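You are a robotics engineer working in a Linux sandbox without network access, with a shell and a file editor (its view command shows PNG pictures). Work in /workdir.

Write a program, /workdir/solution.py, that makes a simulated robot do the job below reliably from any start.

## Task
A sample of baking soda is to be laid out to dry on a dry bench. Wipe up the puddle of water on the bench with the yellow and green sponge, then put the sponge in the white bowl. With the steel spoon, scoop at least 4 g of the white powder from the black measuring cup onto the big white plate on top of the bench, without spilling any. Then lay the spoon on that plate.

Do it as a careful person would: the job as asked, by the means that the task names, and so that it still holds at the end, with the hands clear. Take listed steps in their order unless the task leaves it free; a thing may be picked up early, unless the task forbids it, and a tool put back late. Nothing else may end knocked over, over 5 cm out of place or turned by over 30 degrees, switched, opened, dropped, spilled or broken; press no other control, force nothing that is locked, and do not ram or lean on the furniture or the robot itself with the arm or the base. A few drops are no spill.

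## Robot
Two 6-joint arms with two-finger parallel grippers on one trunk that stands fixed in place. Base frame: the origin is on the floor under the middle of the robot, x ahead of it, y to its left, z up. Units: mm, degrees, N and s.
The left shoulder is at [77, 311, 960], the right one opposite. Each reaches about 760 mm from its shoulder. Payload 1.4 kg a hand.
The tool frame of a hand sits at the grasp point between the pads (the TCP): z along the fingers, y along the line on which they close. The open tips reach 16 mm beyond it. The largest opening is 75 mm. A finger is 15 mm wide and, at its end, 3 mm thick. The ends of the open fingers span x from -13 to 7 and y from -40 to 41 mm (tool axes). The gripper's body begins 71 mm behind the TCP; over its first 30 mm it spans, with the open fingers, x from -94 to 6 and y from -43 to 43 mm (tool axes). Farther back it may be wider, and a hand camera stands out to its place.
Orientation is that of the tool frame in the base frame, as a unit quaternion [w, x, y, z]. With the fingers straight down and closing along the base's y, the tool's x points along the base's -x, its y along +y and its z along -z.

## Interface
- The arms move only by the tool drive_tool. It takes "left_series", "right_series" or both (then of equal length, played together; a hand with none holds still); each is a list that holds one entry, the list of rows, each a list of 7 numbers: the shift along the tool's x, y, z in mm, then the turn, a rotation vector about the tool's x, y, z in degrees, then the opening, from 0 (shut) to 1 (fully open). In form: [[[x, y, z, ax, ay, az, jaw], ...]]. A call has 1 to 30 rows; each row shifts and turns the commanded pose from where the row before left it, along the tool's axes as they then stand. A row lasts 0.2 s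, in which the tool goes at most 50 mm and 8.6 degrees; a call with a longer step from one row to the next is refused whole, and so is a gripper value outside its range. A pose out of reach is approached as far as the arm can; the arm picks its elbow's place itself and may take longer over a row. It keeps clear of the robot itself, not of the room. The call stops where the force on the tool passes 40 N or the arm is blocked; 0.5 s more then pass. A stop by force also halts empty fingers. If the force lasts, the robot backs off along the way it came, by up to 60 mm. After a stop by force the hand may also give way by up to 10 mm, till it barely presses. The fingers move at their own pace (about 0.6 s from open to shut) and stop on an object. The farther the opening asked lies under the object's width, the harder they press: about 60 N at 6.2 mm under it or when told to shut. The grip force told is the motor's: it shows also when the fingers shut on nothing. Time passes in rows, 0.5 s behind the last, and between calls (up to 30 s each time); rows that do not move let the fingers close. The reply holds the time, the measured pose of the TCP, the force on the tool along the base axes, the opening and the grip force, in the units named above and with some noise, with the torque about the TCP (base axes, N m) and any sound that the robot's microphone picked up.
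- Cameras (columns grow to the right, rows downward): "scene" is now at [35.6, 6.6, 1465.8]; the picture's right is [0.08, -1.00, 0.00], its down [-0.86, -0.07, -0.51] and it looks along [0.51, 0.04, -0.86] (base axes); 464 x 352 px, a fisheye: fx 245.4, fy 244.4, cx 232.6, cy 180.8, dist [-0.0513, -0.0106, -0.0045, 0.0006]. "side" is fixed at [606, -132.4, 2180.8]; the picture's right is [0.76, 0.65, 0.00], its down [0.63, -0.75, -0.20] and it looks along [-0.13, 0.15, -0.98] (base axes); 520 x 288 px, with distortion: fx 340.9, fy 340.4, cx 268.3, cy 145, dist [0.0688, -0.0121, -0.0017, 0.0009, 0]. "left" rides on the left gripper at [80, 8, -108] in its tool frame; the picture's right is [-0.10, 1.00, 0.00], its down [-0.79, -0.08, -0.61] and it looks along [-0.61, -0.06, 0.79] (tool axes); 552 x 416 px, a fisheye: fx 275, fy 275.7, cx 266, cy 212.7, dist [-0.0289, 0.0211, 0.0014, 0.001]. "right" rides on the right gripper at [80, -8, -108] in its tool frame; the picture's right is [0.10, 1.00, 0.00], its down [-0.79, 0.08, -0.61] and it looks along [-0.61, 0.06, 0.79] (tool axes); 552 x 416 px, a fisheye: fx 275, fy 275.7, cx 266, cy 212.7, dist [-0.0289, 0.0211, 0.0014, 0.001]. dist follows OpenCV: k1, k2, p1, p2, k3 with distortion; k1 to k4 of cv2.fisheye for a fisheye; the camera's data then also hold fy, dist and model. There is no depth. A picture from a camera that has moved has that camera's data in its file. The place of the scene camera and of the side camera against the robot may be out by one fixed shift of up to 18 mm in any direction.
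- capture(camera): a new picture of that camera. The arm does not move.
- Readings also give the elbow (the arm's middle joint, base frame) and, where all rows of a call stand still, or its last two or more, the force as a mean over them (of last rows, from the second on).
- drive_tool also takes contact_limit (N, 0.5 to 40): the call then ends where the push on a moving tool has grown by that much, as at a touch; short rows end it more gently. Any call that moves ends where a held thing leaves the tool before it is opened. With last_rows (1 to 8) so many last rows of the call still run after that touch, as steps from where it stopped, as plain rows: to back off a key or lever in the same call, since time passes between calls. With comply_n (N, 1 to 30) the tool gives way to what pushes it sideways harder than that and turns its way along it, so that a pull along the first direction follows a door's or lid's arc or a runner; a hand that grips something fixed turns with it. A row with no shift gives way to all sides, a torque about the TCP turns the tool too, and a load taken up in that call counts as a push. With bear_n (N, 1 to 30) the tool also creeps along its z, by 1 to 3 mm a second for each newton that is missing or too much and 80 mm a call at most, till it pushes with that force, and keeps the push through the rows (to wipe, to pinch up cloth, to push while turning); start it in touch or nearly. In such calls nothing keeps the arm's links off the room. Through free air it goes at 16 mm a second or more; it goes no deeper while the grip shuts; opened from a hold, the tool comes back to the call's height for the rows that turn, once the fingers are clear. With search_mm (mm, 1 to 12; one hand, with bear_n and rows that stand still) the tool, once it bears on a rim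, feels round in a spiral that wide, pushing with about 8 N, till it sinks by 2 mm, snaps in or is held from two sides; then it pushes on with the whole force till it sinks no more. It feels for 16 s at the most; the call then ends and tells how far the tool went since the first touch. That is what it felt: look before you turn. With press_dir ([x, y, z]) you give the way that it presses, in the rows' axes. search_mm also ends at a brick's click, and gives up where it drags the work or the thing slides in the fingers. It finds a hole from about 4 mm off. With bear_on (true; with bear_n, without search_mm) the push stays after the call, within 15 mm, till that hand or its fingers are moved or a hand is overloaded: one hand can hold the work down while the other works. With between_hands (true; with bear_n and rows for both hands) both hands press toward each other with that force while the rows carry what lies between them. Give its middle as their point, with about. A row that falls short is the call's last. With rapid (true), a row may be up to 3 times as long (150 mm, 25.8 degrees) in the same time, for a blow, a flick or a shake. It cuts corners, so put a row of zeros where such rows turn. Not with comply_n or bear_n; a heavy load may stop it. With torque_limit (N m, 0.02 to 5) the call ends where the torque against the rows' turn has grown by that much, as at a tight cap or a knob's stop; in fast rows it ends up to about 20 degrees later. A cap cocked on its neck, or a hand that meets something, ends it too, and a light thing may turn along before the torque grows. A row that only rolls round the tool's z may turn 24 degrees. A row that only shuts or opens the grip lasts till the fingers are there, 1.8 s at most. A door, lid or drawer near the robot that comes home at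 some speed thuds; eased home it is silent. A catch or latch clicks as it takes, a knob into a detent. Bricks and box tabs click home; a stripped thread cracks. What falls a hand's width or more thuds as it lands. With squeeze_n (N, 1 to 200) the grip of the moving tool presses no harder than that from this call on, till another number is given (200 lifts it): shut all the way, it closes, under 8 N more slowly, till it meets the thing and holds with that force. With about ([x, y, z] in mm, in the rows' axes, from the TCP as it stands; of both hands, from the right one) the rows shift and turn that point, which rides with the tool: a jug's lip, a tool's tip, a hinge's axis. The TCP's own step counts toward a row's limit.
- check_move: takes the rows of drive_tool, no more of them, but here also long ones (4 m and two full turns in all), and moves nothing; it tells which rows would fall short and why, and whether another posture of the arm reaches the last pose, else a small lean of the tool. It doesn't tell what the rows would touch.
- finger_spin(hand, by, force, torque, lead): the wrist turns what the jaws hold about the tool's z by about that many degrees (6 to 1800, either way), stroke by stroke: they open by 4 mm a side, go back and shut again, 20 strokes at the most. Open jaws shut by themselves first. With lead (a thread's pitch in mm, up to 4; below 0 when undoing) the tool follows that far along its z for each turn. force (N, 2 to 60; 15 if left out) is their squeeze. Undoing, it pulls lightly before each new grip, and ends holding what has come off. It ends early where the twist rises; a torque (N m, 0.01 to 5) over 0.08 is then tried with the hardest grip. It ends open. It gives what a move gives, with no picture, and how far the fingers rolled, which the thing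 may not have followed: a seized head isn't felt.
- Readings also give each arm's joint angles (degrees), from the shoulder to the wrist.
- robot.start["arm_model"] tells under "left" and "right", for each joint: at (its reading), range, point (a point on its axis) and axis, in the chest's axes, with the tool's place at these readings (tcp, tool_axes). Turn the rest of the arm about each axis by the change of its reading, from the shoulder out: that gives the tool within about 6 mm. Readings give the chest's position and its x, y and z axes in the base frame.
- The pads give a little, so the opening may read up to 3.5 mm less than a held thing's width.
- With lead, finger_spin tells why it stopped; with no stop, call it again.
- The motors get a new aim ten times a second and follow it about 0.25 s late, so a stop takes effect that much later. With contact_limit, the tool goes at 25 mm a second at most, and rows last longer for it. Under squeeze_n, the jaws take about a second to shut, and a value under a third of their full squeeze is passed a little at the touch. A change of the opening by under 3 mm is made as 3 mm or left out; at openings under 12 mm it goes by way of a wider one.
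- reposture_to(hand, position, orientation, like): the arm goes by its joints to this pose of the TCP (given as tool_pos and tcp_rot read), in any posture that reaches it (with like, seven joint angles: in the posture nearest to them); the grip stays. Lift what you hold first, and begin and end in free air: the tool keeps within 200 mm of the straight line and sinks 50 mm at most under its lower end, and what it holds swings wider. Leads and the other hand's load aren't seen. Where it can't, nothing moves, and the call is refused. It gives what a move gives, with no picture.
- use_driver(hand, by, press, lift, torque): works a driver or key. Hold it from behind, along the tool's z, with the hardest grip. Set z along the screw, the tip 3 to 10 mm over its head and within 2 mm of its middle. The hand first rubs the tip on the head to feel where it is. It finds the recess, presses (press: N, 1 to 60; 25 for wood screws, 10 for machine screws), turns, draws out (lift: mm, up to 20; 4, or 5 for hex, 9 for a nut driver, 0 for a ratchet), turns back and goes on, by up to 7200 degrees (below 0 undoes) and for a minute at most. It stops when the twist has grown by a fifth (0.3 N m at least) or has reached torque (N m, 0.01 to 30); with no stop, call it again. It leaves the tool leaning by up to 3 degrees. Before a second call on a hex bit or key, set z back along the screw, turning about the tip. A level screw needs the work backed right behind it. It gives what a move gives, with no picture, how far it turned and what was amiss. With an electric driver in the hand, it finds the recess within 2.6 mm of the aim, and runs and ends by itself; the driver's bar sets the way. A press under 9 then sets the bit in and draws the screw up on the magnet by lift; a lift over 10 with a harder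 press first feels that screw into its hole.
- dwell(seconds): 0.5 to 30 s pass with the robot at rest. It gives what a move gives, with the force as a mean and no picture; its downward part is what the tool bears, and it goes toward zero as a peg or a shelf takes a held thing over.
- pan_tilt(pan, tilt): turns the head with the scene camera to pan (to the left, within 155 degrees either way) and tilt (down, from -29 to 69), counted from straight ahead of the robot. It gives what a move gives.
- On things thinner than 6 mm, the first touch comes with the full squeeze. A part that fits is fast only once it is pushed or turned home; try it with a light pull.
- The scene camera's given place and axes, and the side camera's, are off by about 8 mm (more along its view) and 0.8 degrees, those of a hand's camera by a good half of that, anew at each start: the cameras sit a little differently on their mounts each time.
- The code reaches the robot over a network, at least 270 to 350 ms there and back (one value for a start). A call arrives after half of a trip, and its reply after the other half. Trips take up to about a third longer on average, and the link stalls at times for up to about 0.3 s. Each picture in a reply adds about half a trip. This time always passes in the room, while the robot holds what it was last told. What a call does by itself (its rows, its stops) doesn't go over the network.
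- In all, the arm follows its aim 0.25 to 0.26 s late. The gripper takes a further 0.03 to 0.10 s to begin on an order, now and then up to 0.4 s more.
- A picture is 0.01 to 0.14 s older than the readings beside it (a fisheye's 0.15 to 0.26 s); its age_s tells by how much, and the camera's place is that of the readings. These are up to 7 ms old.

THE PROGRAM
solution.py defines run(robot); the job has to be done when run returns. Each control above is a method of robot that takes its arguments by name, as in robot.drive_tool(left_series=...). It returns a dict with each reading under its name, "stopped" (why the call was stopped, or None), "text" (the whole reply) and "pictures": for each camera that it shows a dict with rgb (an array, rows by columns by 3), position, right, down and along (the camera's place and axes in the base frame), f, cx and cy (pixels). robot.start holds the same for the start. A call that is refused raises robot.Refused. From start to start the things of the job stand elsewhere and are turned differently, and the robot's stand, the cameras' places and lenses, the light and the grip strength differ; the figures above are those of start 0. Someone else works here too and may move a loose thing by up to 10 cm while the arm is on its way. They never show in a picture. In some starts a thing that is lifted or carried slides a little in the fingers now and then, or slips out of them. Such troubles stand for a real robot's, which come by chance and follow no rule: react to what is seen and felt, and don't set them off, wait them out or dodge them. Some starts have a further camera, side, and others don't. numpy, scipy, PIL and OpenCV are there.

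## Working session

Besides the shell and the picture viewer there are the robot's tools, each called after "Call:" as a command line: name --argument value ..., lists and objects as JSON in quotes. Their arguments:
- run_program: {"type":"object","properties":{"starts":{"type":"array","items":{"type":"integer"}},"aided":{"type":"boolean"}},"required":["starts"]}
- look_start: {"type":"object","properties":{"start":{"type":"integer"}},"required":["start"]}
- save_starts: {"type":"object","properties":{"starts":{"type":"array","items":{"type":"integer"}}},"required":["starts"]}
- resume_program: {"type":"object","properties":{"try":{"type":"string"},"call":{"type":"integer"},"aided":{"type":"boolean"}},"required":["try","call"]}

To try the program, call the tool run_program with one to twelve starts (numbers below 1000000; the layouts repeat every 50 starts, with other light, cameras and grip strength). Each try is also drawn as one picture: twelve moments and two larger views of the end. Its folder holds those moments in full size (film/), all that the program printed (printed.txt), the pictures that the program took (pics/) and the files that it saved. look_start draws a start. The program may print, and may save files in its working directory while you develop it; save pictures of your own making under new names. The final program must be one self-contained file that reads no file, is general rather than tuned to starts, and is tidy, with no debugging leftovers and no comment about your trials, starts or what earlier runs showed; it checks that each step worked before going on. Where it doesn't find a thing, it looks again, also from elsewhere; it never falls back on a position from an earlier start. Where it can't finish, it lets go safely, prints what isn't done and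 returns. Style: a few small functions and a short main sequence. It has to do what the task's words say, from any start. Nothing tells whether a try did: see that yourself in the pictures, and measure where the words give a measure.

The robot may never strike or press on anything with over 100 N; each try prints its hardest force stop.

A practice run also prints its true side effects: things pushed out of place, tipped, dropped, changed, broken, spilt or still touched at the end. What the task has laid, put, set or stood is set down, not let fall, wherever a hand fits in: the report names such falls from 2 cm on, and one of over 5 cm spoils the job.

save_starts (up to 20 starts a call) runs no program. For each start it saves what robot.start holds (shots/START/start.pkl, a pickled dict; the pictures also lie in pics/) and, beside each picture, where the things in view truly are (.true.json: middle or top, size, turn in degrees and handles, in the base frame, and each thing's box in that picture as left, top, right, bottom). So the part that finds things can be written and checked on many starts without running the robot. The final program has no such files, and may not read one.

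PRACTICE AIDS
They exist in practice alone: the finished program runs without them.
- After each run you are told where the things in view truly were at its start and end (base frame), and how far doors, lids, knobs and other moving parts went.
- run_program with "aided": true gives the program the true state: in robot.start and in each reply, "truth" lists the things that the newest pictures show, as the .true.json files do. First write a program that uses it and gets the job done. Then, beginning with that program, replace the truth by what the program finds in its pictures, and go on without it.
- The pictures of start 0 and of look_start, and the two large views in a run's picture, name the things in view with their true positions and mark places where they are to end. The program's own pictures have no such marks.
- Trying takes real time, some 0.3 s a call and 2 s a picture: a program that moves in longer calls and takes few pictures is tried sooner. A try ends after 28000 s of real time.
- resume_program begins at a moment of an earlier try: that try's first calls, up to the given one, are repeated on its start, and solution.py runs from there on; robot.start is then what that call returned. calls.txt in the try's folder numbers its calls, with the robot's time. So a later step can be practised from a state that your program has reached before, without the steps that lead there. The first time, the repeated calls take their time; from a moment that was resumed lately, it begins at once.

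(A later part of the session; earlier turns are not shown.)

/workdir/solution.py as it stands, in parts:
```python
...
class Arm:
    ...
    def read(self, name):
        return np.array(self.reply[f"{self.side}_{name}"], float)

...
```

```bash
cd /workdir && cat parts/[1-4]*.py > solution.py && awk 'length>120' solution.py | wc -l && python3 -c "import ast;ast.parse(open('solution.py').read())" && cp solution.py dev/solution_064.py && cat parts/10_core.py parts/20_find.py
```

```text
0
"""Wipe the puddle, put the sponge in the bowl, spoon powder onto the plate, lay the spoon there.

Lengths are in mm and angles in degrees, in the base frame. A pose is a 4 x 4 matrix.
"""
from contextlib import suppress
from itertools import product

import cv2
import numpy as np
from scipy import ndimage
from scipy.optimize import least_squares
from scipy.spatial.transform import Rotation

# Sizes of the furniture and of the things of the job.
BENCH, PLANK = 800.0, 42.86
PLATE_FLOOR, PLATE_RIM, PLATE_RADIUS = BENCH + 6, BENCH + 24, 135.5
BOWL_RIM, BOWL_RADIUS = BENCH + 67, 75.0
CUP_RIM, CUP_RADIUS = BENCH + 54.5, 41.0
GRAMS_PER_MM2 = 0.009  # of a heap's footprint: powder of 1.2 g/ml, on average 7.5 mm deep
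OPEN_TIPS = np.array([[3.0, -39.0, 16.0], [3.0, 39.0, 16.0]])


class Trouble(Exception):
    """A step did not work and cannot be put right."""


class Hitch(Trouble):
    """A move went wrong in a way that a new try may put right."""


class Cramped(Hitch):
    """A tool lies where the fingers cannot get round it."""


# ---------------------------------------------------------------- geometry

def shift(x=0.0, y=0.0, z=0.0):
    pose = np.eye(4)
    pose[:3, 3] = x, y, z
    return pose


def turn(x=0.0, y=0.0, z=0.0):
    pose = np.eye(4)
    pose[:3, :3] = cv2.Rodrigues(np.radians([x, y, z]))[0]
    return pose


def frame(position, axes):
    left, _, right = np.linalg.svd(np.transpose(axes))
    pose = shift(*position)
    pose[:3, :3] = left @ right
    return pose


def apply(pose, points):
    return np.asarray(points, float) @ pose[:3, :3].T + pose[:3, 3]


def step_between(start, end):
    """Shift and rotation vector from one pose to another, along the axes of the first."""
    step = np.linalg.inv(start) @ end
    return np.r_[step[:3, 3], Rotation.from_matrix(step[:3, :3]).as_rotvec(degrees=True)]


def heading_of(vector):
    return np.degrees(np.arctan2(vector[1], vector[0]))


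def unit(heading):
    return np.array([np.cos(np.radians(heading)), np.sin(np.radians(heading))])


def distance(pose, other):
    return np.linalg.norm(pose[:2, 3] - other[:2, 3])


def block(*spans):
    """Points that fill a box."""
    return np.array(list(product(*(np.linspace(low, high, int((high - low) / 15) + 2) for low, high in spans))))


def hand(x, y, z, heading, tilt=0.0):
    """A tool pose: fingers down, the camera's side toward heading, and the fingers tilted that way."""
    return shift(x, y, z) @ turn(z=heading) @ turn(x=180) @ turn(y=tilt)


# ---------------------------------------------------------------- pictures

class View:
    """A fisheye picture and the pose of its camera."""

    def __init__(self, picture):
        self.rgb = np.asarray(picture["rgb"], np.float32)
        self.pose = frame(picture["position"], [picture[k] for k in ("right", "down", "along")])
        self.focus = np.array([picture["f"], picture["fy"]])
        self.centre = np.array([picture["cx"], picture["cy"]])
        self.angles = np.linspace(0, 1.4, 1000)
        self.radii = self.angles * np.polyval([*picture["dist"][::-1], 1], self.angles ** 2)
        self.wood = wood_mask(self.rgb)
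        self.tones = tones(self)
        self.clear = (ndimage.maximum_filter(self.rgb.max(2), 3) > 9).astype(np.float32)
        self.clear = cv2.erode(self.clear, np.ones((5, 5)), borderValue=0)

    def hide_fingers(self, tool, gap):
        """Leaves out of account what the hand itself covers."""
        tips = self.pixels(apply(tool, OPEN_TIPS * [1, (gap + 3) / 78, 1]))
        for tip, side in zip(tips[np.argsort(tips[:, 0])], (-1, 1)):
            cover = tip + np.array([[-7, -5], [7, -5], [125, 125], [-16, 125]]) * [side, 1]
            cv2.fillPoly(self.clear, [cover.astype(np.int32)], 0)
        self.clear[int(tips[:, 1].min()) + 115:] = 0

    def hide(self, points):
        cv2.fillConvexPoly(self.clear, cv2.convexHull(self.pixels(points).astype(np.int32)), 0)

    def pixels(self, points):
        local = apply(np.linalg.inv(self.pose), points)
        side = np.linalg.norm(local[..., :2], axis=-1, keepdims=True) + 1e-9
        radius = np.interp(np.arctan2(side, local[..., 2:]), self.angles, self.radii)
        return local[..., :2] / side * radius * self.focus + self.centre

    def rays(self, pixels):
        """Directions through pixels, along the camera's axes."""
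        flat = (np.asarray(pixels, float) - self.centre) / self.focus
        radius = np.linalg.norm(flat, axis=-1, keepdims=True) + 1e-9
        angle = np.interp(radius, self.radii, self.angles)
        return np.concatenate([flat / radius * np.sin(angle), np.cos(angle)], -1)

    def sample(self, points, image=None):
        """The picture at a two-dimensional array of points; zero outside it."""
        at = self.pixels(points).astype(np.float32)
        return cv2.remap(self.rgb if image is None else image, at, None, cv2.INTER_LINEAR)


def hit_level(pose, rays, height):
    """Where the rays of a camera meet a level plane."""
    rays = rays @ pose[:3, :3].T
    return pose[:3, 3] + rays * ((height - pose[2, 3]) / rays[..., 2:])


def wood_mask(rgb):
    """The bench top: under any colour cast it is the warmest broad surface that is neither green nor yellow."""
    red, green, blue = np.log(cv2.GaussianBlur(rgb, (0, 0), 1) + 4).transpose(2, 0, 1)
    warmth = np.where((abs(2 * green - red - blue - 0.06) < 0.2) & (red > np.log(45)), red - blue, -1)
    return abs(warmth - np.percentile(warmth, 97) + 0.04) < 0.17


def seam_marks(view):
    """Rays through the dark lines in the bench top, and the normals of those lines' planes."""
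    grey = np.log(view.rgb.mean(2) + 8)
    gx, gy, xx, xy, yy = (ndimage.gaussian_filter(grey, 1.1, order=order)
                          for order in ((0, 1), (1, 0), (0, 2), (1, 1), (2, 0)))
    strength = (xx + yy) / 2 + np.hypot((xx - yy) / 2, xy)
    angle = np.arctan2(2 * xy, xx - yy) / 2
    across = np.stack([np.cos(angle), np.sin(angle)], -1)
    offset = -(gx * across[..., 0] + gy * across[..., 1]) / np.maximum(strength, 1e-6)
    row, col = np.nonzero((strength > 0.02) & (abs(offset) < 0.55))
    across = across[row, col]
    at = np.c_[col, row] + across * offset[row, col, None]
    rays = view.rays(at)
    keep = rays @ view.pose[2, :3] < -0.4
    for side in (-4, 4):
        keep &= ndimage.map_coordinates(view.wood, (at + side * across).T[::-1], order=0)
    normals = np.cross(rays, view.rays(at + across[:, ::-1] * [-1, 1]))[keep]
    return rays[keep], normals / np.linalg.norm(normals, axis=1, keepdims=True)


def pose_from_seams(view):
    """The camera's true turn, height and place across the planks; None if too few seams show."""
    rays, normals = seam_marks(view)
    if len(rays) < 400:
        return None
    pose = view.pose.copy()
    for width in (0.2, 0.12, 0.08, 0.06, 0.05):
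        now = normals @ pose[:3, :3].T
        lengthwise = abs(now[:, 0]) > abs(now[:, 1])
        lines = np.eye(3)[lengthwise.astype(int)]
        miss, slope = (now * lines).sum(1), np.cross(now, lines)
        weighted = slope.T / (1 + (miss / width) ** 2) ** 2
        change = np.linalg.solve(weighted @ slope + 0.3 * np.eye(3), -weighted @ miss)
        pose[:3, :3] = turn(*np.degrees(change))[:3, :3] @ pose[:3, :3]
    rays = rays[lengthwise & (abs(miss) < 0.12)]

    def varied(change):
        return shift(*pose[:3, 3]) @ shift(change[0], 0, change[1]) @ turn(*change[2:]) @ shift(*-pose[:3, 3]) @ pose

    def phases(change):
        return np.exp(2j * np.pi * hit_level(varied(change), rays, BENCH)[:, 0] / PLANK)

    best = max(([0, rise, 0, pitch, 0] for rise in range(-27, 28, 3) for pitch in range(-2, 3)),
               key=lambda change: abs(phases(change).sum()))
    best[0] = -np.angle(phases(best).sum()) * PLANK / (2 * np.pi)
    blur = (rays @ pose[2, :3]) ** -2 * (pose[2, 3] - BENCH) / view.focus[0]
    for width in (2.0, 0.6):
        fit = least_squares(lambda change: np.angle(phases(change)) * PLANK / (2 * np.pi) / blur,
                            best, loss="cauchy", f_scale=width, max_nfev=15)
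        best = fit.x
    return varied(best) if len(rays) > 300 and np.mean(abs(fit.fun) < 1) > 0.7 and abs(best[1]) < 35 else None


def fingertip_rays(views, tool):
    """Rays to the two open fingertips, which stay dark in every picture; None if they blend in."""
    grey = cv2.GaussianBlur(np.max([view.rgb.mean(2) for view in views], 0), (0, 0), 0.7)
    expected, tips = views[-1].pixels(apply(tool, OPEN_TIPS)), []
    for col, row in expected.astype(int):
        patch = cv2.resize(grey[row - 28:row + 36, col - 28:col + 28], None, fx=4, fy=4)
        dark, bright = np.percentile(patch, [3, 70])
        labels = ndimage.label(patch < dark + 0.4 * (bright - dark))[0]
        rows, cols = np.nonzero(labels == np.bincount(labels[-1], minlength=2)[1:].argmax() + 1)
        if bright < 1.5 * dark or len(rows) == 0 or rows.min() < 8:
            return None
        tips.append(np.array([cols[rows < rows.min() + 6].mean(), rows.min()]) / 4 + [col - 28.4, row - 28.4])
    longer, askew = abs(np.diff(tips - expected, axis=0)[0])
    return views[-1].rays(tips) if longer < 25 and askew < 6 else None


# ---------------------------------------------------------------- finding things

def ring(radius, height):
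    return np.array([[*radius * unit(angle), height] for angle in range(0, 360, 5)])


def mirrored(half):
    """A closed outline with evenly spaced points, from its left half."""
    whole = np.vstack([half[::-1], np.array(half) * [1, -1, 1], half[-1:]])
    way = np.r_[0, np.cumsum(np.linalg.norm(np.diff(whole, axis=0), axis=1))]
    return np.transpose([np.interp(np.arange(0, way[-1] - 1, 3.0), way, column) for column in whole.T])


# Each thing: its outline over its foot, the tone that sets it off, and the headings to try.
THINGS = {
    "plate": (ring(PLATE_RADIUS, PLATE_RIM - BENCH), "white", [0]),
    "bowl": (ring(BOWL_RADIUS, BOWL_RIM - BENCH), "white", [0]),
    "cup": (mirrored([*ring(CUP_RADIUS, CUP_RIM - BENCH)[36:2:-1], [90, 9.5, 53], [96, 6, 53], [97, 0, 53]]),
            "black", range(0, 360, 10)),
    "sponge": (mirrored([[-46, 0, 31], [-46, 26, 31], [-41, 31, 31], [41, 31, 31], [46, 26, 31], [46, 0, 31]]),
               "green", range(0, 180, 10)),
    "spoon": (mirrored([[-157.5, 0, 1.5], [-156, 3.7, 1.5], [-152, 5.8, 1.5], [-123, 5.8, 3], [-99, 5, 7],
                        [-75, 3.6, 11], [-51, 2.5, 15], [-40, 2.6, 16], [-32, 3.5, 14], [-27, 7.5, 13],
                        [-21, 13, 12], [-15, 16.7, 11], [-9, 18.7, 11], [-3, 19.5, 11], [3, 19.3, 11],
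                        [9, 18.2, 12], [15, 16.2, 12], [21, 13.2, 13], [27, 8.4, 13], [30.5, 3.6, 14],
                        [31.3, 0, 14]]), "steel", range(0, 360, 4)),
}
# Outlines lower down that have the same tone, and so widen a thing that is seen from the side.
WALLS = {"bowl": [ring(71, 50), ring(63, 32), ring(50, 16), ring(36, 0)]}


def ramp(values, low, high):
    return np.clip((values - low) / (high - low), 0, 1).astype(np.float32)


def tones(view):
    """How much each pixel is of each tone, judged against the wood so that the light does not matter."""
    rgb = cv2.GaussianBlur(view.rgb, (0, 0), 0.6)
    logs, burnt = np.log(rgb + 6), ramp(rgb[..., 0], 244, 251)
    red, green, blue = (logs - np.median(logs[view.wood & (burnt < 1)], 0)).transpose(2, 0, 1)
    blank = np.maximum(ramp(blue - green, 0.06, 0.18) * (rgb[..., 1] < 250), ramp(rgb[..., 2], 235, 251))
    pale = ramp(blue - red, 0.08, 0.34) * (1 - burnt) + blank * burnt
    glare = burnt * ramp(burnt[view.wood].mean(), 0.3, 0.5)  # so much wood is burnt out that highlights tell nothing
    return {"steel": pale * (1 - glare), "warmth": red - blue, "light": green, "burnt": burnt,
            "white": pale * ramp(green, -0.6, -0.3),
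            "black": (pale + ramp(-green, 0.45, 0.9) * ramp(blue - red, 0.0, 0.25)) / 2,
            "green": ramp(green - red, 0.12, 0.45) * ramp(green - blue, -0.2, 0.0),
            "yellow": ramp(green - blue, 0.25, 0.55) * ramp(red - green, -0.3, -0.15)}


def grid(centre, half, height, pitch):
    """Points of a level square, to be sampled as a picture whose columns run along x."""
    steps = np.arange(-half, half + pitch / 2, pitch)
    return np.stack(np.broadcast_arrays(centre[0] + steps, centre[1] + steps[:, None], float(height)), -1)


def search(view, thing, near, reach):
    """The pose on the bench at which a thing's outline best sets its tone off, and how well (0 to 1).

    Of two places that fit alike, it takes the one closer to near."""
    outline, tone, headings = THINGS[thing]
    pitch = 2.0 if reach < 200 else 3.0
    size = int((np.linalg.norm(outline[:, :2], axis=1).max() + 12) / pitch)
    points = grid(near, reach + size * pitch, BENCH + outline[:, 2].mean(), pitch)
    seen = view.sample(points, view.clear)
    plan = body = view.sample(points, view.tones[tone]) * seen
    if thing == "spoon":
        body = cv2.morphologyEx(plan, cv2.MORPH_TOPHAT, np.ones((int(46 / pitch) | 1,) * 2))
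    centres = points[size:-size, size:-size, :2]
    remoteness = np.linalg.norm(centres - near, axis=-1) / 2500

    def mean_under(image, band, least):
        total, shown = (cv2.matchTemplate(each, band.astype(np.float32), cv2.TM_CCORR) for each in (image, seen))
        return total / np.maximum(shown, least * band.sum())

    found = []
    for heading in headings:
        shape = np.zeros((2 * size + 1,) * 2, np.uint8)
        corners = (apply(turn(z=heading), outline)[:, :2] / pitch + size) * 16
        cv2.fillPoly(shape, [corners.round().astype(np.int32)], 1, shift=4)
        inside = (shape > 0) & (ndimage.distance_transform_edt(shape) * pitch < 20)
        outside = (shape == 0) & (ndimage.distance_transform_edt(1 - shape) * pitch < 12)
        ahead = apply(turn(z=-heading), grid((0, 0), size * pitch, 0, pitch))[..., 0] > -30
        parts = ((ahead, 1), (~ahead, 1.5)) if thing == "spoon" else ((True, 1),)
        score = np.min([weight * (mean_under(body, inside & part, 0.45) - mean_under(plan, outside & part, 0.01))
                        for part, weight in parts], 0)
        at = np.unravel_index((score - remoteness).argmax(), score.shape)
        found.append((score[at] - remoteness[at], score[at], shift(*centres[at], BENCH) @ turn(z=heading)))
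    return max(found, key=lambda each: each[0])[1:]


def fit_outline(view, thing, placed, spread):
    """Varies placed(values), within about spread, till the thing's outline lies on edges of its tone.

    Gives the pose and the share of the outline in view that then lies on an edge."""
    rim, tone, _ = THINGS[thing]
    levels = np.array([rim, *WALLS.get(thing, [])])
    values, share = np.zeros(len(spread)), 0.0
    for width in (12, 7, 4, 2.5):
        at = view.pixels(apply(placed(values), levels))
        along = np.roll(at[0], -1, 0) - np.roll(at[0], 1, 0)
        outward = along[:, ::-1] * [1, -1] / (np.linalg.norm(along, axis=1, keepdims=True) + 1e-9)
        outward *= np.sign(((at[0] - at[0].mean(0)) * outward).sum())
        outermost = (at * outward).sum(-1).argmax(0), np.arange(len(rim))
        at, outline = at[outermost], levels[outermost]
        zoom = max(1, at.std(0).sum() / 110)
        steps = np.arange(-width - 1.5, width + 1.6, 0.25) * zoom
        probes = (at[:, None] + outward[:, None] * steps[:, None]).astype(np.float32)
        seen = cv2.remap(view.clear, probes, None, cv2.INTER_LINEAR).min(1) > 0.9
        profile = ndimage.gaussian_filter1d(cv2.remap(view.tones[tone], probes, None, cv2.INTER_LINEAR), 2, axis=1)
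        fall = profile[:, :-12] - profile[:, 12:]
        found = seen & (fall.max(1) > 0.3)
        if found.sum() < 12:
            return placed(values), 0.0
        peak = ramp(fall / np.maximum(fall.max(1, keepdims=True), 0.01), 0.8, 1)[found]
        edges = at[found] + outward[found] * (peak @ steps[6:-6] / peak.sum(1))[:, None]

        def misses(values):
            gaps = (view.pixels(apply(placed(values), outline[found])) - edges) * outward[found]
            return np.r_[gaps.sum(1) / zoom, values / spread]

        fit = least_squares(misses, values, loss="cauchy", f_scale=width / 4, max_nfev=20)
        values, share = fit.x, (abs(fit.fun[:found.sum()]) < 2).sum() / max(seen.sum(), 0.4 * len(rim))
    return placed(values), share


def find(view, thing, near, reach=140):
    """A thing's pose on the bench within reach of a place; None if it does not show."""
    score, rough = search(view, thing, near[:2, 3], reach)

    def placed(values):
        size = 1 + 0.04 * np.tanh(values[3])
        return rough @ shift(*values[:2]) @ turn(z=values[2]) @ np.diag([size, size, 1, 1])

    pose, share = fit_outline(view, thing, placed, [20, 20, 20, 0.3])
    return frame(pose[:3, 3], pose[:3, :3].T) if score > 0.25 and share > 0.55 else None


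def spoon_in_hand(view, tool, held):
    """The spoon's pose in the tool's frame, after it may have slid or tipped, and how clearly it shows (0 to 1)."""
    def placed(start):
        return lambda v: tool @ shift(*v[:3]) @ turn(*v[3:]) @ start

    fits = [fit_outline(view, "spoon", placed(turn(y=-pitch) @ held @ shift(slide)), [8, 1.5, 3, 1.5, 8, 1.5])
            for pitch, slide in product((0, 12, -12, 24), (0, 12, -12))]
    pose, share = max(fits, key=lambda fit: round(fit[1] * 20))
    return np.linalg.inv(tool) @ pose, share


def powder_grams(view, plate):
    """Reckons the powder on the plate from its footprint: it is lumpy where the plate's well is smooth."""
    points = grid(plate[:2, 3], 75, PLATE_FLOOR + 4, 0.5)
    well = (np.linalg.norm(points[..., :2] - plate[:2, 3], axis=-1) < 64) & (view.sample(points, view.clear) > 0.9)
    light = view.sample(points, view.tones["light"])
    slope = ndimage.gaussian_gradient_magnitude(light - ndimage.median_filter(light, 31), 1.5)
    edges = well & (slope > max(0.005, 4 * np.median(slope[well])))
    lumps = ndimage.binary_fill_holes(ndimage.binary_closing(edges, iterations=9))
    burnt_out = np.median(view.sample(points)[well]) > 248  # then the heap's lit side does not show
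    return ndimage.binary_erosion(lumps, iterations=4).sum() / 4 * GRAMS_PER_MM2 * (1.5 if burnt_out else 1)


def crumbs_on_bench(view, cup, plate):
    """Whether white specks, with mostly wood round them, lie by the cup or on the way from there to the plate."""
    points = grid(cup[:2, 3], 220, BENCH + 3, 1.0)
    near = np.any([np.linalg.norm(points - step, axis=-1) < 75 for step in np.linspace(cup, plate, 9)[:, :3, 3]], 0)
    white, steel, wood = (view.sample(points, image * view.clear)
                          for image in (view.tones["white"], view.tones["steel"], view.wood))
    specks = ndimage.binary_opening((white > 0.7) & (steel > 0.7), iterations=2)
    return (near & specks & (ndimage.uniform_filter(wood - 2 * white, 21) > 0.1)).any()


def sponge_in_bowl(view, bowl):
    points = grid(bowl[:2, 3], 48, BOWL_RIM - 10, 2.0)
    return (view.sample(points, view.tones["green"] + view.tones["yellow"]) > 0.4).mean() > 0.15


def spoon_on_plate(view, plate):
    """Whether a straight dark streak, longer than any heap or shadow, lies on the plate."""
    points = grid(plate[:2, 3], PLATE_RADIUS, PLATE_RIM - 6, 1.5)
    inside = (np.linalg.norm(points[..., :2] - plate[:2, 3], axis=-1) < 130) & (view.sample(points, view.clear) > 0.9)
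    dark = 1.0 * (inside & (ndimage.black_tophat(view.sample(points, view.tones["light"]), 21) > 0.25))
    return any(ndimage.uniform_filter1d(ndimage.rotate(dark, angle, order=0), 80, mode="constant").max() > 0.78
               for angle in range(0, 180, 3))


def wetness(view, near, reach):
    """Points of the bench and how much duller each is than the same plank to both sides; NaN where hidden."""
    points = grid(near[:2, 3], reach, BENCH, 2.0)
    warmth, light = (view.sample(points, view.tones[tone]) for tone in ("warmth", "light"))
    bare = (view.sample(points, view.clear) > 0.9) & (abs(warmth) < 0.24) & (light > -0.7)
    bare = ndimage.binary_erosion(ndimage.binary_closing(bare), iterations=4)
    total, weight = (ndimage.gaussian_filter(image * bare, 1.5) for image in (warmth + 0.1 * light, 1.0))
    smooth = total / np.maximum(weight, 0.01)
    dry = ndimage.grey_closing(np.where(bare, smooth, -1), (65, 1))
    return points, np.where(bare, dry - smooth, np.nan)


def find_puddle(view, near, reach):
    """The points of the bench that the puddle covers: a broad wet patch with dry wood round it; else None."""
    points, wet = wetness(view, near, reach)
    radii = np.linalg.norm(grid((0, 0), 70, 0, 2.0), axis=-1)
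    core, around = (cv2.filter2D(np.nan_to_num(wet, nan=hidden).clip(0, 0.12), -1, band / band.sum())
                    for band, hidden in ((radii < 24, 0.0), (abs(radii - 60) < 10, 0.1)))
    middle = np.unravel_index((core - around).argmax(), core.shape)
    if (core - around)[middle] < 0.02:
        return None
    patches = ndimage.label(ndimage.binary_opening(wet > 0.45 * core[middle], iterations=2))[0]
    inner = patches[np.linalg.norm(points - points[middle], axis=-1) < 24]
    return points[np.isin(patches, inner[inner > 0]) & (np.linalg.norm(points - points[middle], axis=-1) < 90)]
```

```bash
cd /workdir && cat parts/30_arm.py; cat out/sm3.txt | tail -12; cat dev/verify.py
```

```text
# ---------------------------------------------------------------- arms

# The room that the hand takes up, in the tool's frame: body, camera and wrist; and a tapering finger when shut.
HAND = np.vstack([block((-94, 6), (-43, 43), (-101, -71)), block((62, 98), (-26, 26), (-126, -90)),
                  block((-90, 0), (-45, 45), (-200, -120))])
FINGER = np.array([(x, 3 + back / 3, 16 - back) for back in range(0, 73, 8)
                   for x in np.linspace(-13 - 0.67 * back, 7, 4)])
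# The bulky end of each tool, in its own frame.
BULKS = {"sponge": block((-48, 48), (-33, 33), (0, 31)), "spoon": ring(22, 6) * [1.6, 1, 1]}
OVERHEAD = BOWL_RIM + 20


class Arm:
    """An arm that learns from its camera how far its readings are off, and moves by true poses."""

    JOINTS = [0, 1, 3, 4, 5, 6]
    FRICTION = np.array([0.25, 0.58, 0.42, 0.22, 0.35, 0.33])  # how far each joint trails its aim
    LEAST_BEND = 27  # of the elbow: a straighter arm follows its aim badly
    # Expected size of each error: six joint zeros, the height, the seams' place, the camera's mount.
    SPREAD = np.array([1, 1, 1, 3, 3, 3, 8, 1000, 4, 4, 8, 0.5, 0.5, 0.5])

    def __init__(self, robot, side):
        self.robot, self.side, self.reply = robot, side, robot.start
        self.outward = 1 if side == "left" else -1
        model = robot.start["arm_model"][side]
        chest = shift(*robot.start["chest position"])
        self.rest, self.limits, self.axes, points = (
            np.array(model[key], float)[self.JOINTS] for key in ("at", "range", "axis", "point"))
        self.points = apply(chest, points)
        self.rest_tool = chest @ frame(model["tcp"], model["tool_axes"])
        self.errors = np.zeros(len(self.SPREAD))
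        self.view, self.sightings, self.open_views, self.tips = None, [], [], None
        self.aim, self.goal, self.lead, self.jaw = self.read_pose(), self.joints(), np.zeros(6), 1.0
        self.load, self.held = None, np.eye(4)  # held: the load's pose in the tool's frame
        self.load_width, self.askew = 0.0, False

    def read(self, name):
        return np.array(self.reply[f"{self.side}_{name}"], float)

    def joints(self):
        return self.read("joint angles")[self.JOINTS]

    def read_pose(self):
        return frame(self.read("tool_pos"), Rotation.from_quat(np.roll(self.read("tcp_rot"), -1)).as_matrix().T)

    def bulk(self):
        """Points of the hand as it is now opened, in the tool's frame."""
        finger = FINGER + [0, self.read("finger_gap") / 2, 0]
        return np.vstack([HAND, finger, finger * [1, -1, 1]])

    def links(self, joints):
        """How each link has moved from its place at the start."""
        links = [np.eye(4)]
        for point, axis, angle in zip(self.points, self.axes, joints - self.rest):
            move = turn(*axis * angle)
            move[:3, 3] = point - move[:3, :3] @ point
            links.append(links[-1] @ move)
        return np.array(links[1:])

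    def tool_at(self, joints):
        return self.links(joints)[-1] @ self.rest_tool

    def correction(self, joints, errors):
        """Takes a read pose at these joint readings to the true pose."""
        return shift(z=errors[6]) @ self.links(joints + errors[:6])[-1] @ np.linalg.inv(self.links(joints)[-1])

    def pose(self):
        return self.correction(self.joints(), self.errors) @ self.read_pose()

    def bearing(self, pose):
        """The heading from the shoulder to a place."""
        return heading_of(pose[:2, 3] - self.points[0, :2])

    def solve(self, pose, margin=1.5):
        """Joint readings that put the tool truly at a pose; None if it is out of reach."""
        roll = (self.bearing(pose) - heading_of(pose[:2, 1]) - 90) % 360 - 180
        joints = np.array([self.bearing(pose), 40, 100, 60, 90, np.clip(roll, -110, 110)])
        joints[[0, 5]] *= -self.outward
        low, high = (self.limits + [margin, -margin]).T
        low[2] += self.LEAST_BEND
        high[3] -= 2 * max(self.errors[3], 0)  # a wrist that is bent more than it reads stops short of its range
        before = np.inf
        for _ in range(40):
            links = self.links(joints + self.errors[:6])
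            tool = shift(z=self.errors[6]) @ links[-1] @ self.rest_tool
            twist = cv2.Rodrigues(pose[:3, :3] @ tool[:3, :3].T)[0].ravel()
            miss = np.r_[pose[:3, 3] - tool[:3, 3], 200 * twist]
            if np.linalg.norm(miss) < 0.1:
                return joints
            if abs(np.linalg.norm(miss) / before - 1) < 0.03:
                break
            before = np.linalg.norm(miss)
            axes = np.einsum("nij,nj->ni", links[:, :3, :3], self.axes)
            points = np.einsum("nij,nj->ni", links[:, :3, :3], self.points) + links[:, :3, 3]
            slope = np.c_[np.cross(axes, tool[:3, 3] - points), 200 * axes]
            change = np.degrees(np.linalg.solve(slope @ slope.T + 50 * np.eye(6), slope @ miss))
            joints = np.clip(joints + change * min(1, 25 / abs(change).max()), low, high)
        return None

    def leaned(self, pose, angle, pivot):
        """A tool pose swung about a place so that the fingers point farther away from the shoulder."""
        about = shift(*pivot[:3, 3]) @ turn(z=self.bearing(pivot))
        return about @ turn(y=-angle) @ np.linalg.inv(about) @ pose

    def within_reach(self, pose, pivot=None):
        """A tool pose, leaned no more than the arm needs to reach it."""
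        for angle in range(0, 66, 5):
            leaned = self.leaned(pose, angle, pose if pivot is None else pivot)
            if self.solve(leaned, margin=2) is not None:
                return leaned
        raise Trouble(f"the {self.side} arm cannot reach {pose[:3, 3].round()}")

    def raised(self, pose, height=OVERHEAD):
        """A tool pose within reach, lifted till nothing of the hand or its load is under a height."""
        load = [apply(self.held, part) for part in (BULKS[self.load], THINGS[self.load][0])] if self.load else []
        for _ in range(2):
            lowest = apply(pose, np.vstack([self.bulk(), *load]))[:, 2].min()
            pose = self.within_reach(shift(z=max(height - lowest, 0)) @ pose)
        return pose

    def camera_pose(self, joints, given, errors):
        return self.correction(joints, errors) @ given @ shift(*errors[8:11]) @ turn(*errors[11:])

    def misfit(self, errors):
        misses = [errors / self.SPREAD]
        for joints, given, seen in self.sightings:
            camera = self.camera_pose(joints, given, errors)
            gap = camera[:3, 3] - seen[:3, 3]
            across = (gap[0] + errors[7] + PLANK / 2) % PLANK - PLANK / 2
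            misses += [[across / 0.7, gap[2] / 0.7], step_between(camera, seen)[3:] / 0.2]
        if self.tips is not None:
            mount, rays = self.tips
            tips = apply(np.linalg.inv(mount @ shift(*errors[8:11]) @ turn(*errors[11:])), OPEN_TIPS)
            misses.append(np.cross(tips, rays).ravel() / 0.4)
        return np.concatenate(misses)

    def look(self, hide_load=True):
        """A picture with its true camera pose; each one also improves the arm's calibration."""
        view = self.view = View(self.robot.capture(camera=self.side)["pictures"][self.side])
        joints, given = self.joints(), view.pose
        if self.read("finger_gap") > 74 and len(self.open_views) < 5:
            self.open_views.append(view)
            rays = fingertip_rays(self.open_views, self.read_pose())
            if rays is not None:
                self.tips = np.linalg.inv(self.read_pose()) @ given, rays
        view.pose = self.camera_pose(joints, given, self.errors)
        seen = pose_from_seams(view)
        if seen is not None:
            if not self.sightings:
                self.errors[7] = seen[0, 3] - given[0, 3]
            self.sightings = self.sightings[:6] + self.sightings[6:][-8:] + [(joints, given, seen)]
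            self.errors = least_squares(self.misfit, self.errors, loss="soft_l1", f_scale=2,
                                        x_scale=np.minimum(self.SPREAD, 8), max_nfev=12).x
            view.pose = self.camera_pose(joints, given, self.errors)
        view.hide_fingers(self.pose(), self.read("finger_gap"))
        if self.load and hide_load:
            view.hide(apply(self.pose() @ self.held, BULKS[self.load]))
        return view

    def drive(self, aims, **options):
        """Sends one row for each aim, which is a pose as the arm reads it."""
        rows = [[*map(float, step_between(a, b)), self.jaw] for a, b in zip([self.aim, *aims], aims)]
        self.reply, self.aim = self.robot.drive_tool(**{f"{self.side}_series": [rows]}, **options), aims[-1]
        stopped, gap = self.reply["stopped"] or "", self.read("finger_gap")
        if stopped:
            self.aim, self.goal = self.read_pose(), self.joints()
        if self.load and (gap < 0.8 or "left the tool" in stopped):
            lost, self.load = self.load, None
            raise Hitch(f"the {lost} slipped out of the fingers")
        if self.load and gap < 0.45 * self.load_width and not self.askew:
            self.askew = True
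            raise Hitch(f"the {self.load} twisted in the fingers")
        if stopped:
            raise Hitch(f"the {self.side} arm was held up")

    def settle(self, **options):
        """Holds still till the arm has stopped swinging and the fingers rest."""
        for _ in range(6):
            joints, gap = self.joints(), self.read("finger_gap")
            self.drive([self.aim] * 3, **options)
            if abs(self.joints() - joints).max() < 0.35 and abs(self.read("finger_gap") - gap) < 1:
                break

    def follow(self, poses, speed=34.0):
        """Moves through true poses at up to speed mm a row; each call eases in and out."""
        knots = [self.goal] + [self.solve(pose, margin=0.5) for pose in poses]
        if any(joints is None for joints in knots):
            raise Trouble(f"the {self.side} arm cannot reach {poses[-1][:3, 3].round()}")
        fine = np.vstack([np.linspace(a, b, 8, endpoint=False) for a, b in zip(knots, knots[1:])] + [knots[-1]])
        tools = [self.tool_at(joints) for joints in fine]
        shifts, turns = np.linalg.norm(np.reshape([*map(step_between, tools, tools[1:])], (-1, 2, 3)), axis=-1).T
        way = np.r_[0, np.cumsum(np.max([shifts, 6 * turns, 11 * abs(np.diff(fine[:, 2]))], 0) + 1e-6)]
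        calls = int(way[-1] / speed / 25) + 1
        rows = np.arange(int(way[-1] / speed / calls) + 5) + 1
        pace = np.r_[0, np.cumsum(np.tile(np.minimum(rows, rows[::-1]).clip(max=5), calls))]
        path = np.transpose([np.interp(pace / pace[-1] * way[-1], way, column) for column in fine.T])
        for part in np.split(path[1:], calls):
            aims = []
            for joints in part:
                self.lead = np.clip(self.lead + 3 * (joints - self.goal), -self.FRICTION, self.FRICTION)
                self.goal = joints
                aims.append(self.tool_at(joints + self.lead))
            self.drive(aims)
        self.settle()
        miss = self.goal - self.joints()
        if abs(miss).max() < 2:  # the next rows make up for a part of what the arm has sagged
            self.aim = self.tool_at(self.goal + self.lead - 0.4 * miss)

    def travel(self, goal, height=OVERHEAD, speed=34.0):
        """Rises above the things on the bench, moves over and comes down to a pose."""
        start = self.pose()
        if distance(start, goal) < 25 and abs(step_between(start, goal)[3:]).max() < 25:
            return self.follow([goal], speed)
        ends = [self.solve(self.raised(pose, height)) for pose in (start, goal)]
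        way = [self.correction(joints, self.errors) @ self.tool_at(joints) for joints in np.linspace(*ends, 5)]
        self.follow([self.raised(pose, height) for pose in way] + [goal], speed)

    def grip(self, opening, squeeze=200):
        """Sets the opening and gives the one that the fingers come to."""
        self.jaw = opening / 75
        self.settle(squeeze_n=squeeze)
        return float(self.read("finger_gap"))
spoon 31 ok [] {'held pick_up': 0}
spoon 32 ok ['Trying a spoon lay where it coul'] {}
spoon 33 ok ['Trying a spoon lay where it coul'] {}
spoon 36 ok ['Trying a spoon lay where it coul'] {}
spoon 38 ok ['Trying a spoon lay where it coul'] {}
spoon 39 ok ['Trying a spoon lay where it coul'] {}
spoon 41 ok ['Trying a spoon lay where it coul'] {}
spoon 42 ok ['Trying a spoon lay where it coul'] {}
spoon 44 ok [] {'held pick_up': 0}
spoon 45 ok ['Trying a spoon lay where it coul'] {}
spoon 46 ok ['Trying a spoon lay where it coul'] {}
spoon 47 ok ['Trying a spoon lay where it coul'] {}
exec(open('/workdir/dev/lib.py').read())
def pic(f):
    p=json.load(open(f[:-3]+'json')); p['rgb']=cv2.imread(f)[...,::-1]; return p
A=[];B=[]
for d in sorted(glob.glob(f'/workdir/runs/{sys.argv[1]}_*')):
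    n=d.split('start')[-1]; R=sorted(glob.glob(d+'/pics/*_right.png')); L=sorted(glob.glob(d+'/pics/*_left.png'))
    A.append(label(pic(R[-1])['rgb'][20:270,90:520],n))
    Ps=[pic(f) for f in L]; k=max(i for i in range(1,len(Ps)-1) if np.linalg.norm(np.subtract(Ps[i]['position'],Ps[i-1]['position']))<25 and np.dot(Ps[i]['along'],Ps[i-1]['along'])>.99 and Ps[i]['position'][0]<480)
    B.append(label(cv2.resize(np.hstack([Ps[k-1]['rgb'][:250,:400],Ps[k]['rgb'][:250,:400]]),None,fx=.7,fy=.7,interpolation=cv2.INTER_AREA),n))
tile(A,4); tile(B,3,'/workdir/out/b.png')
```

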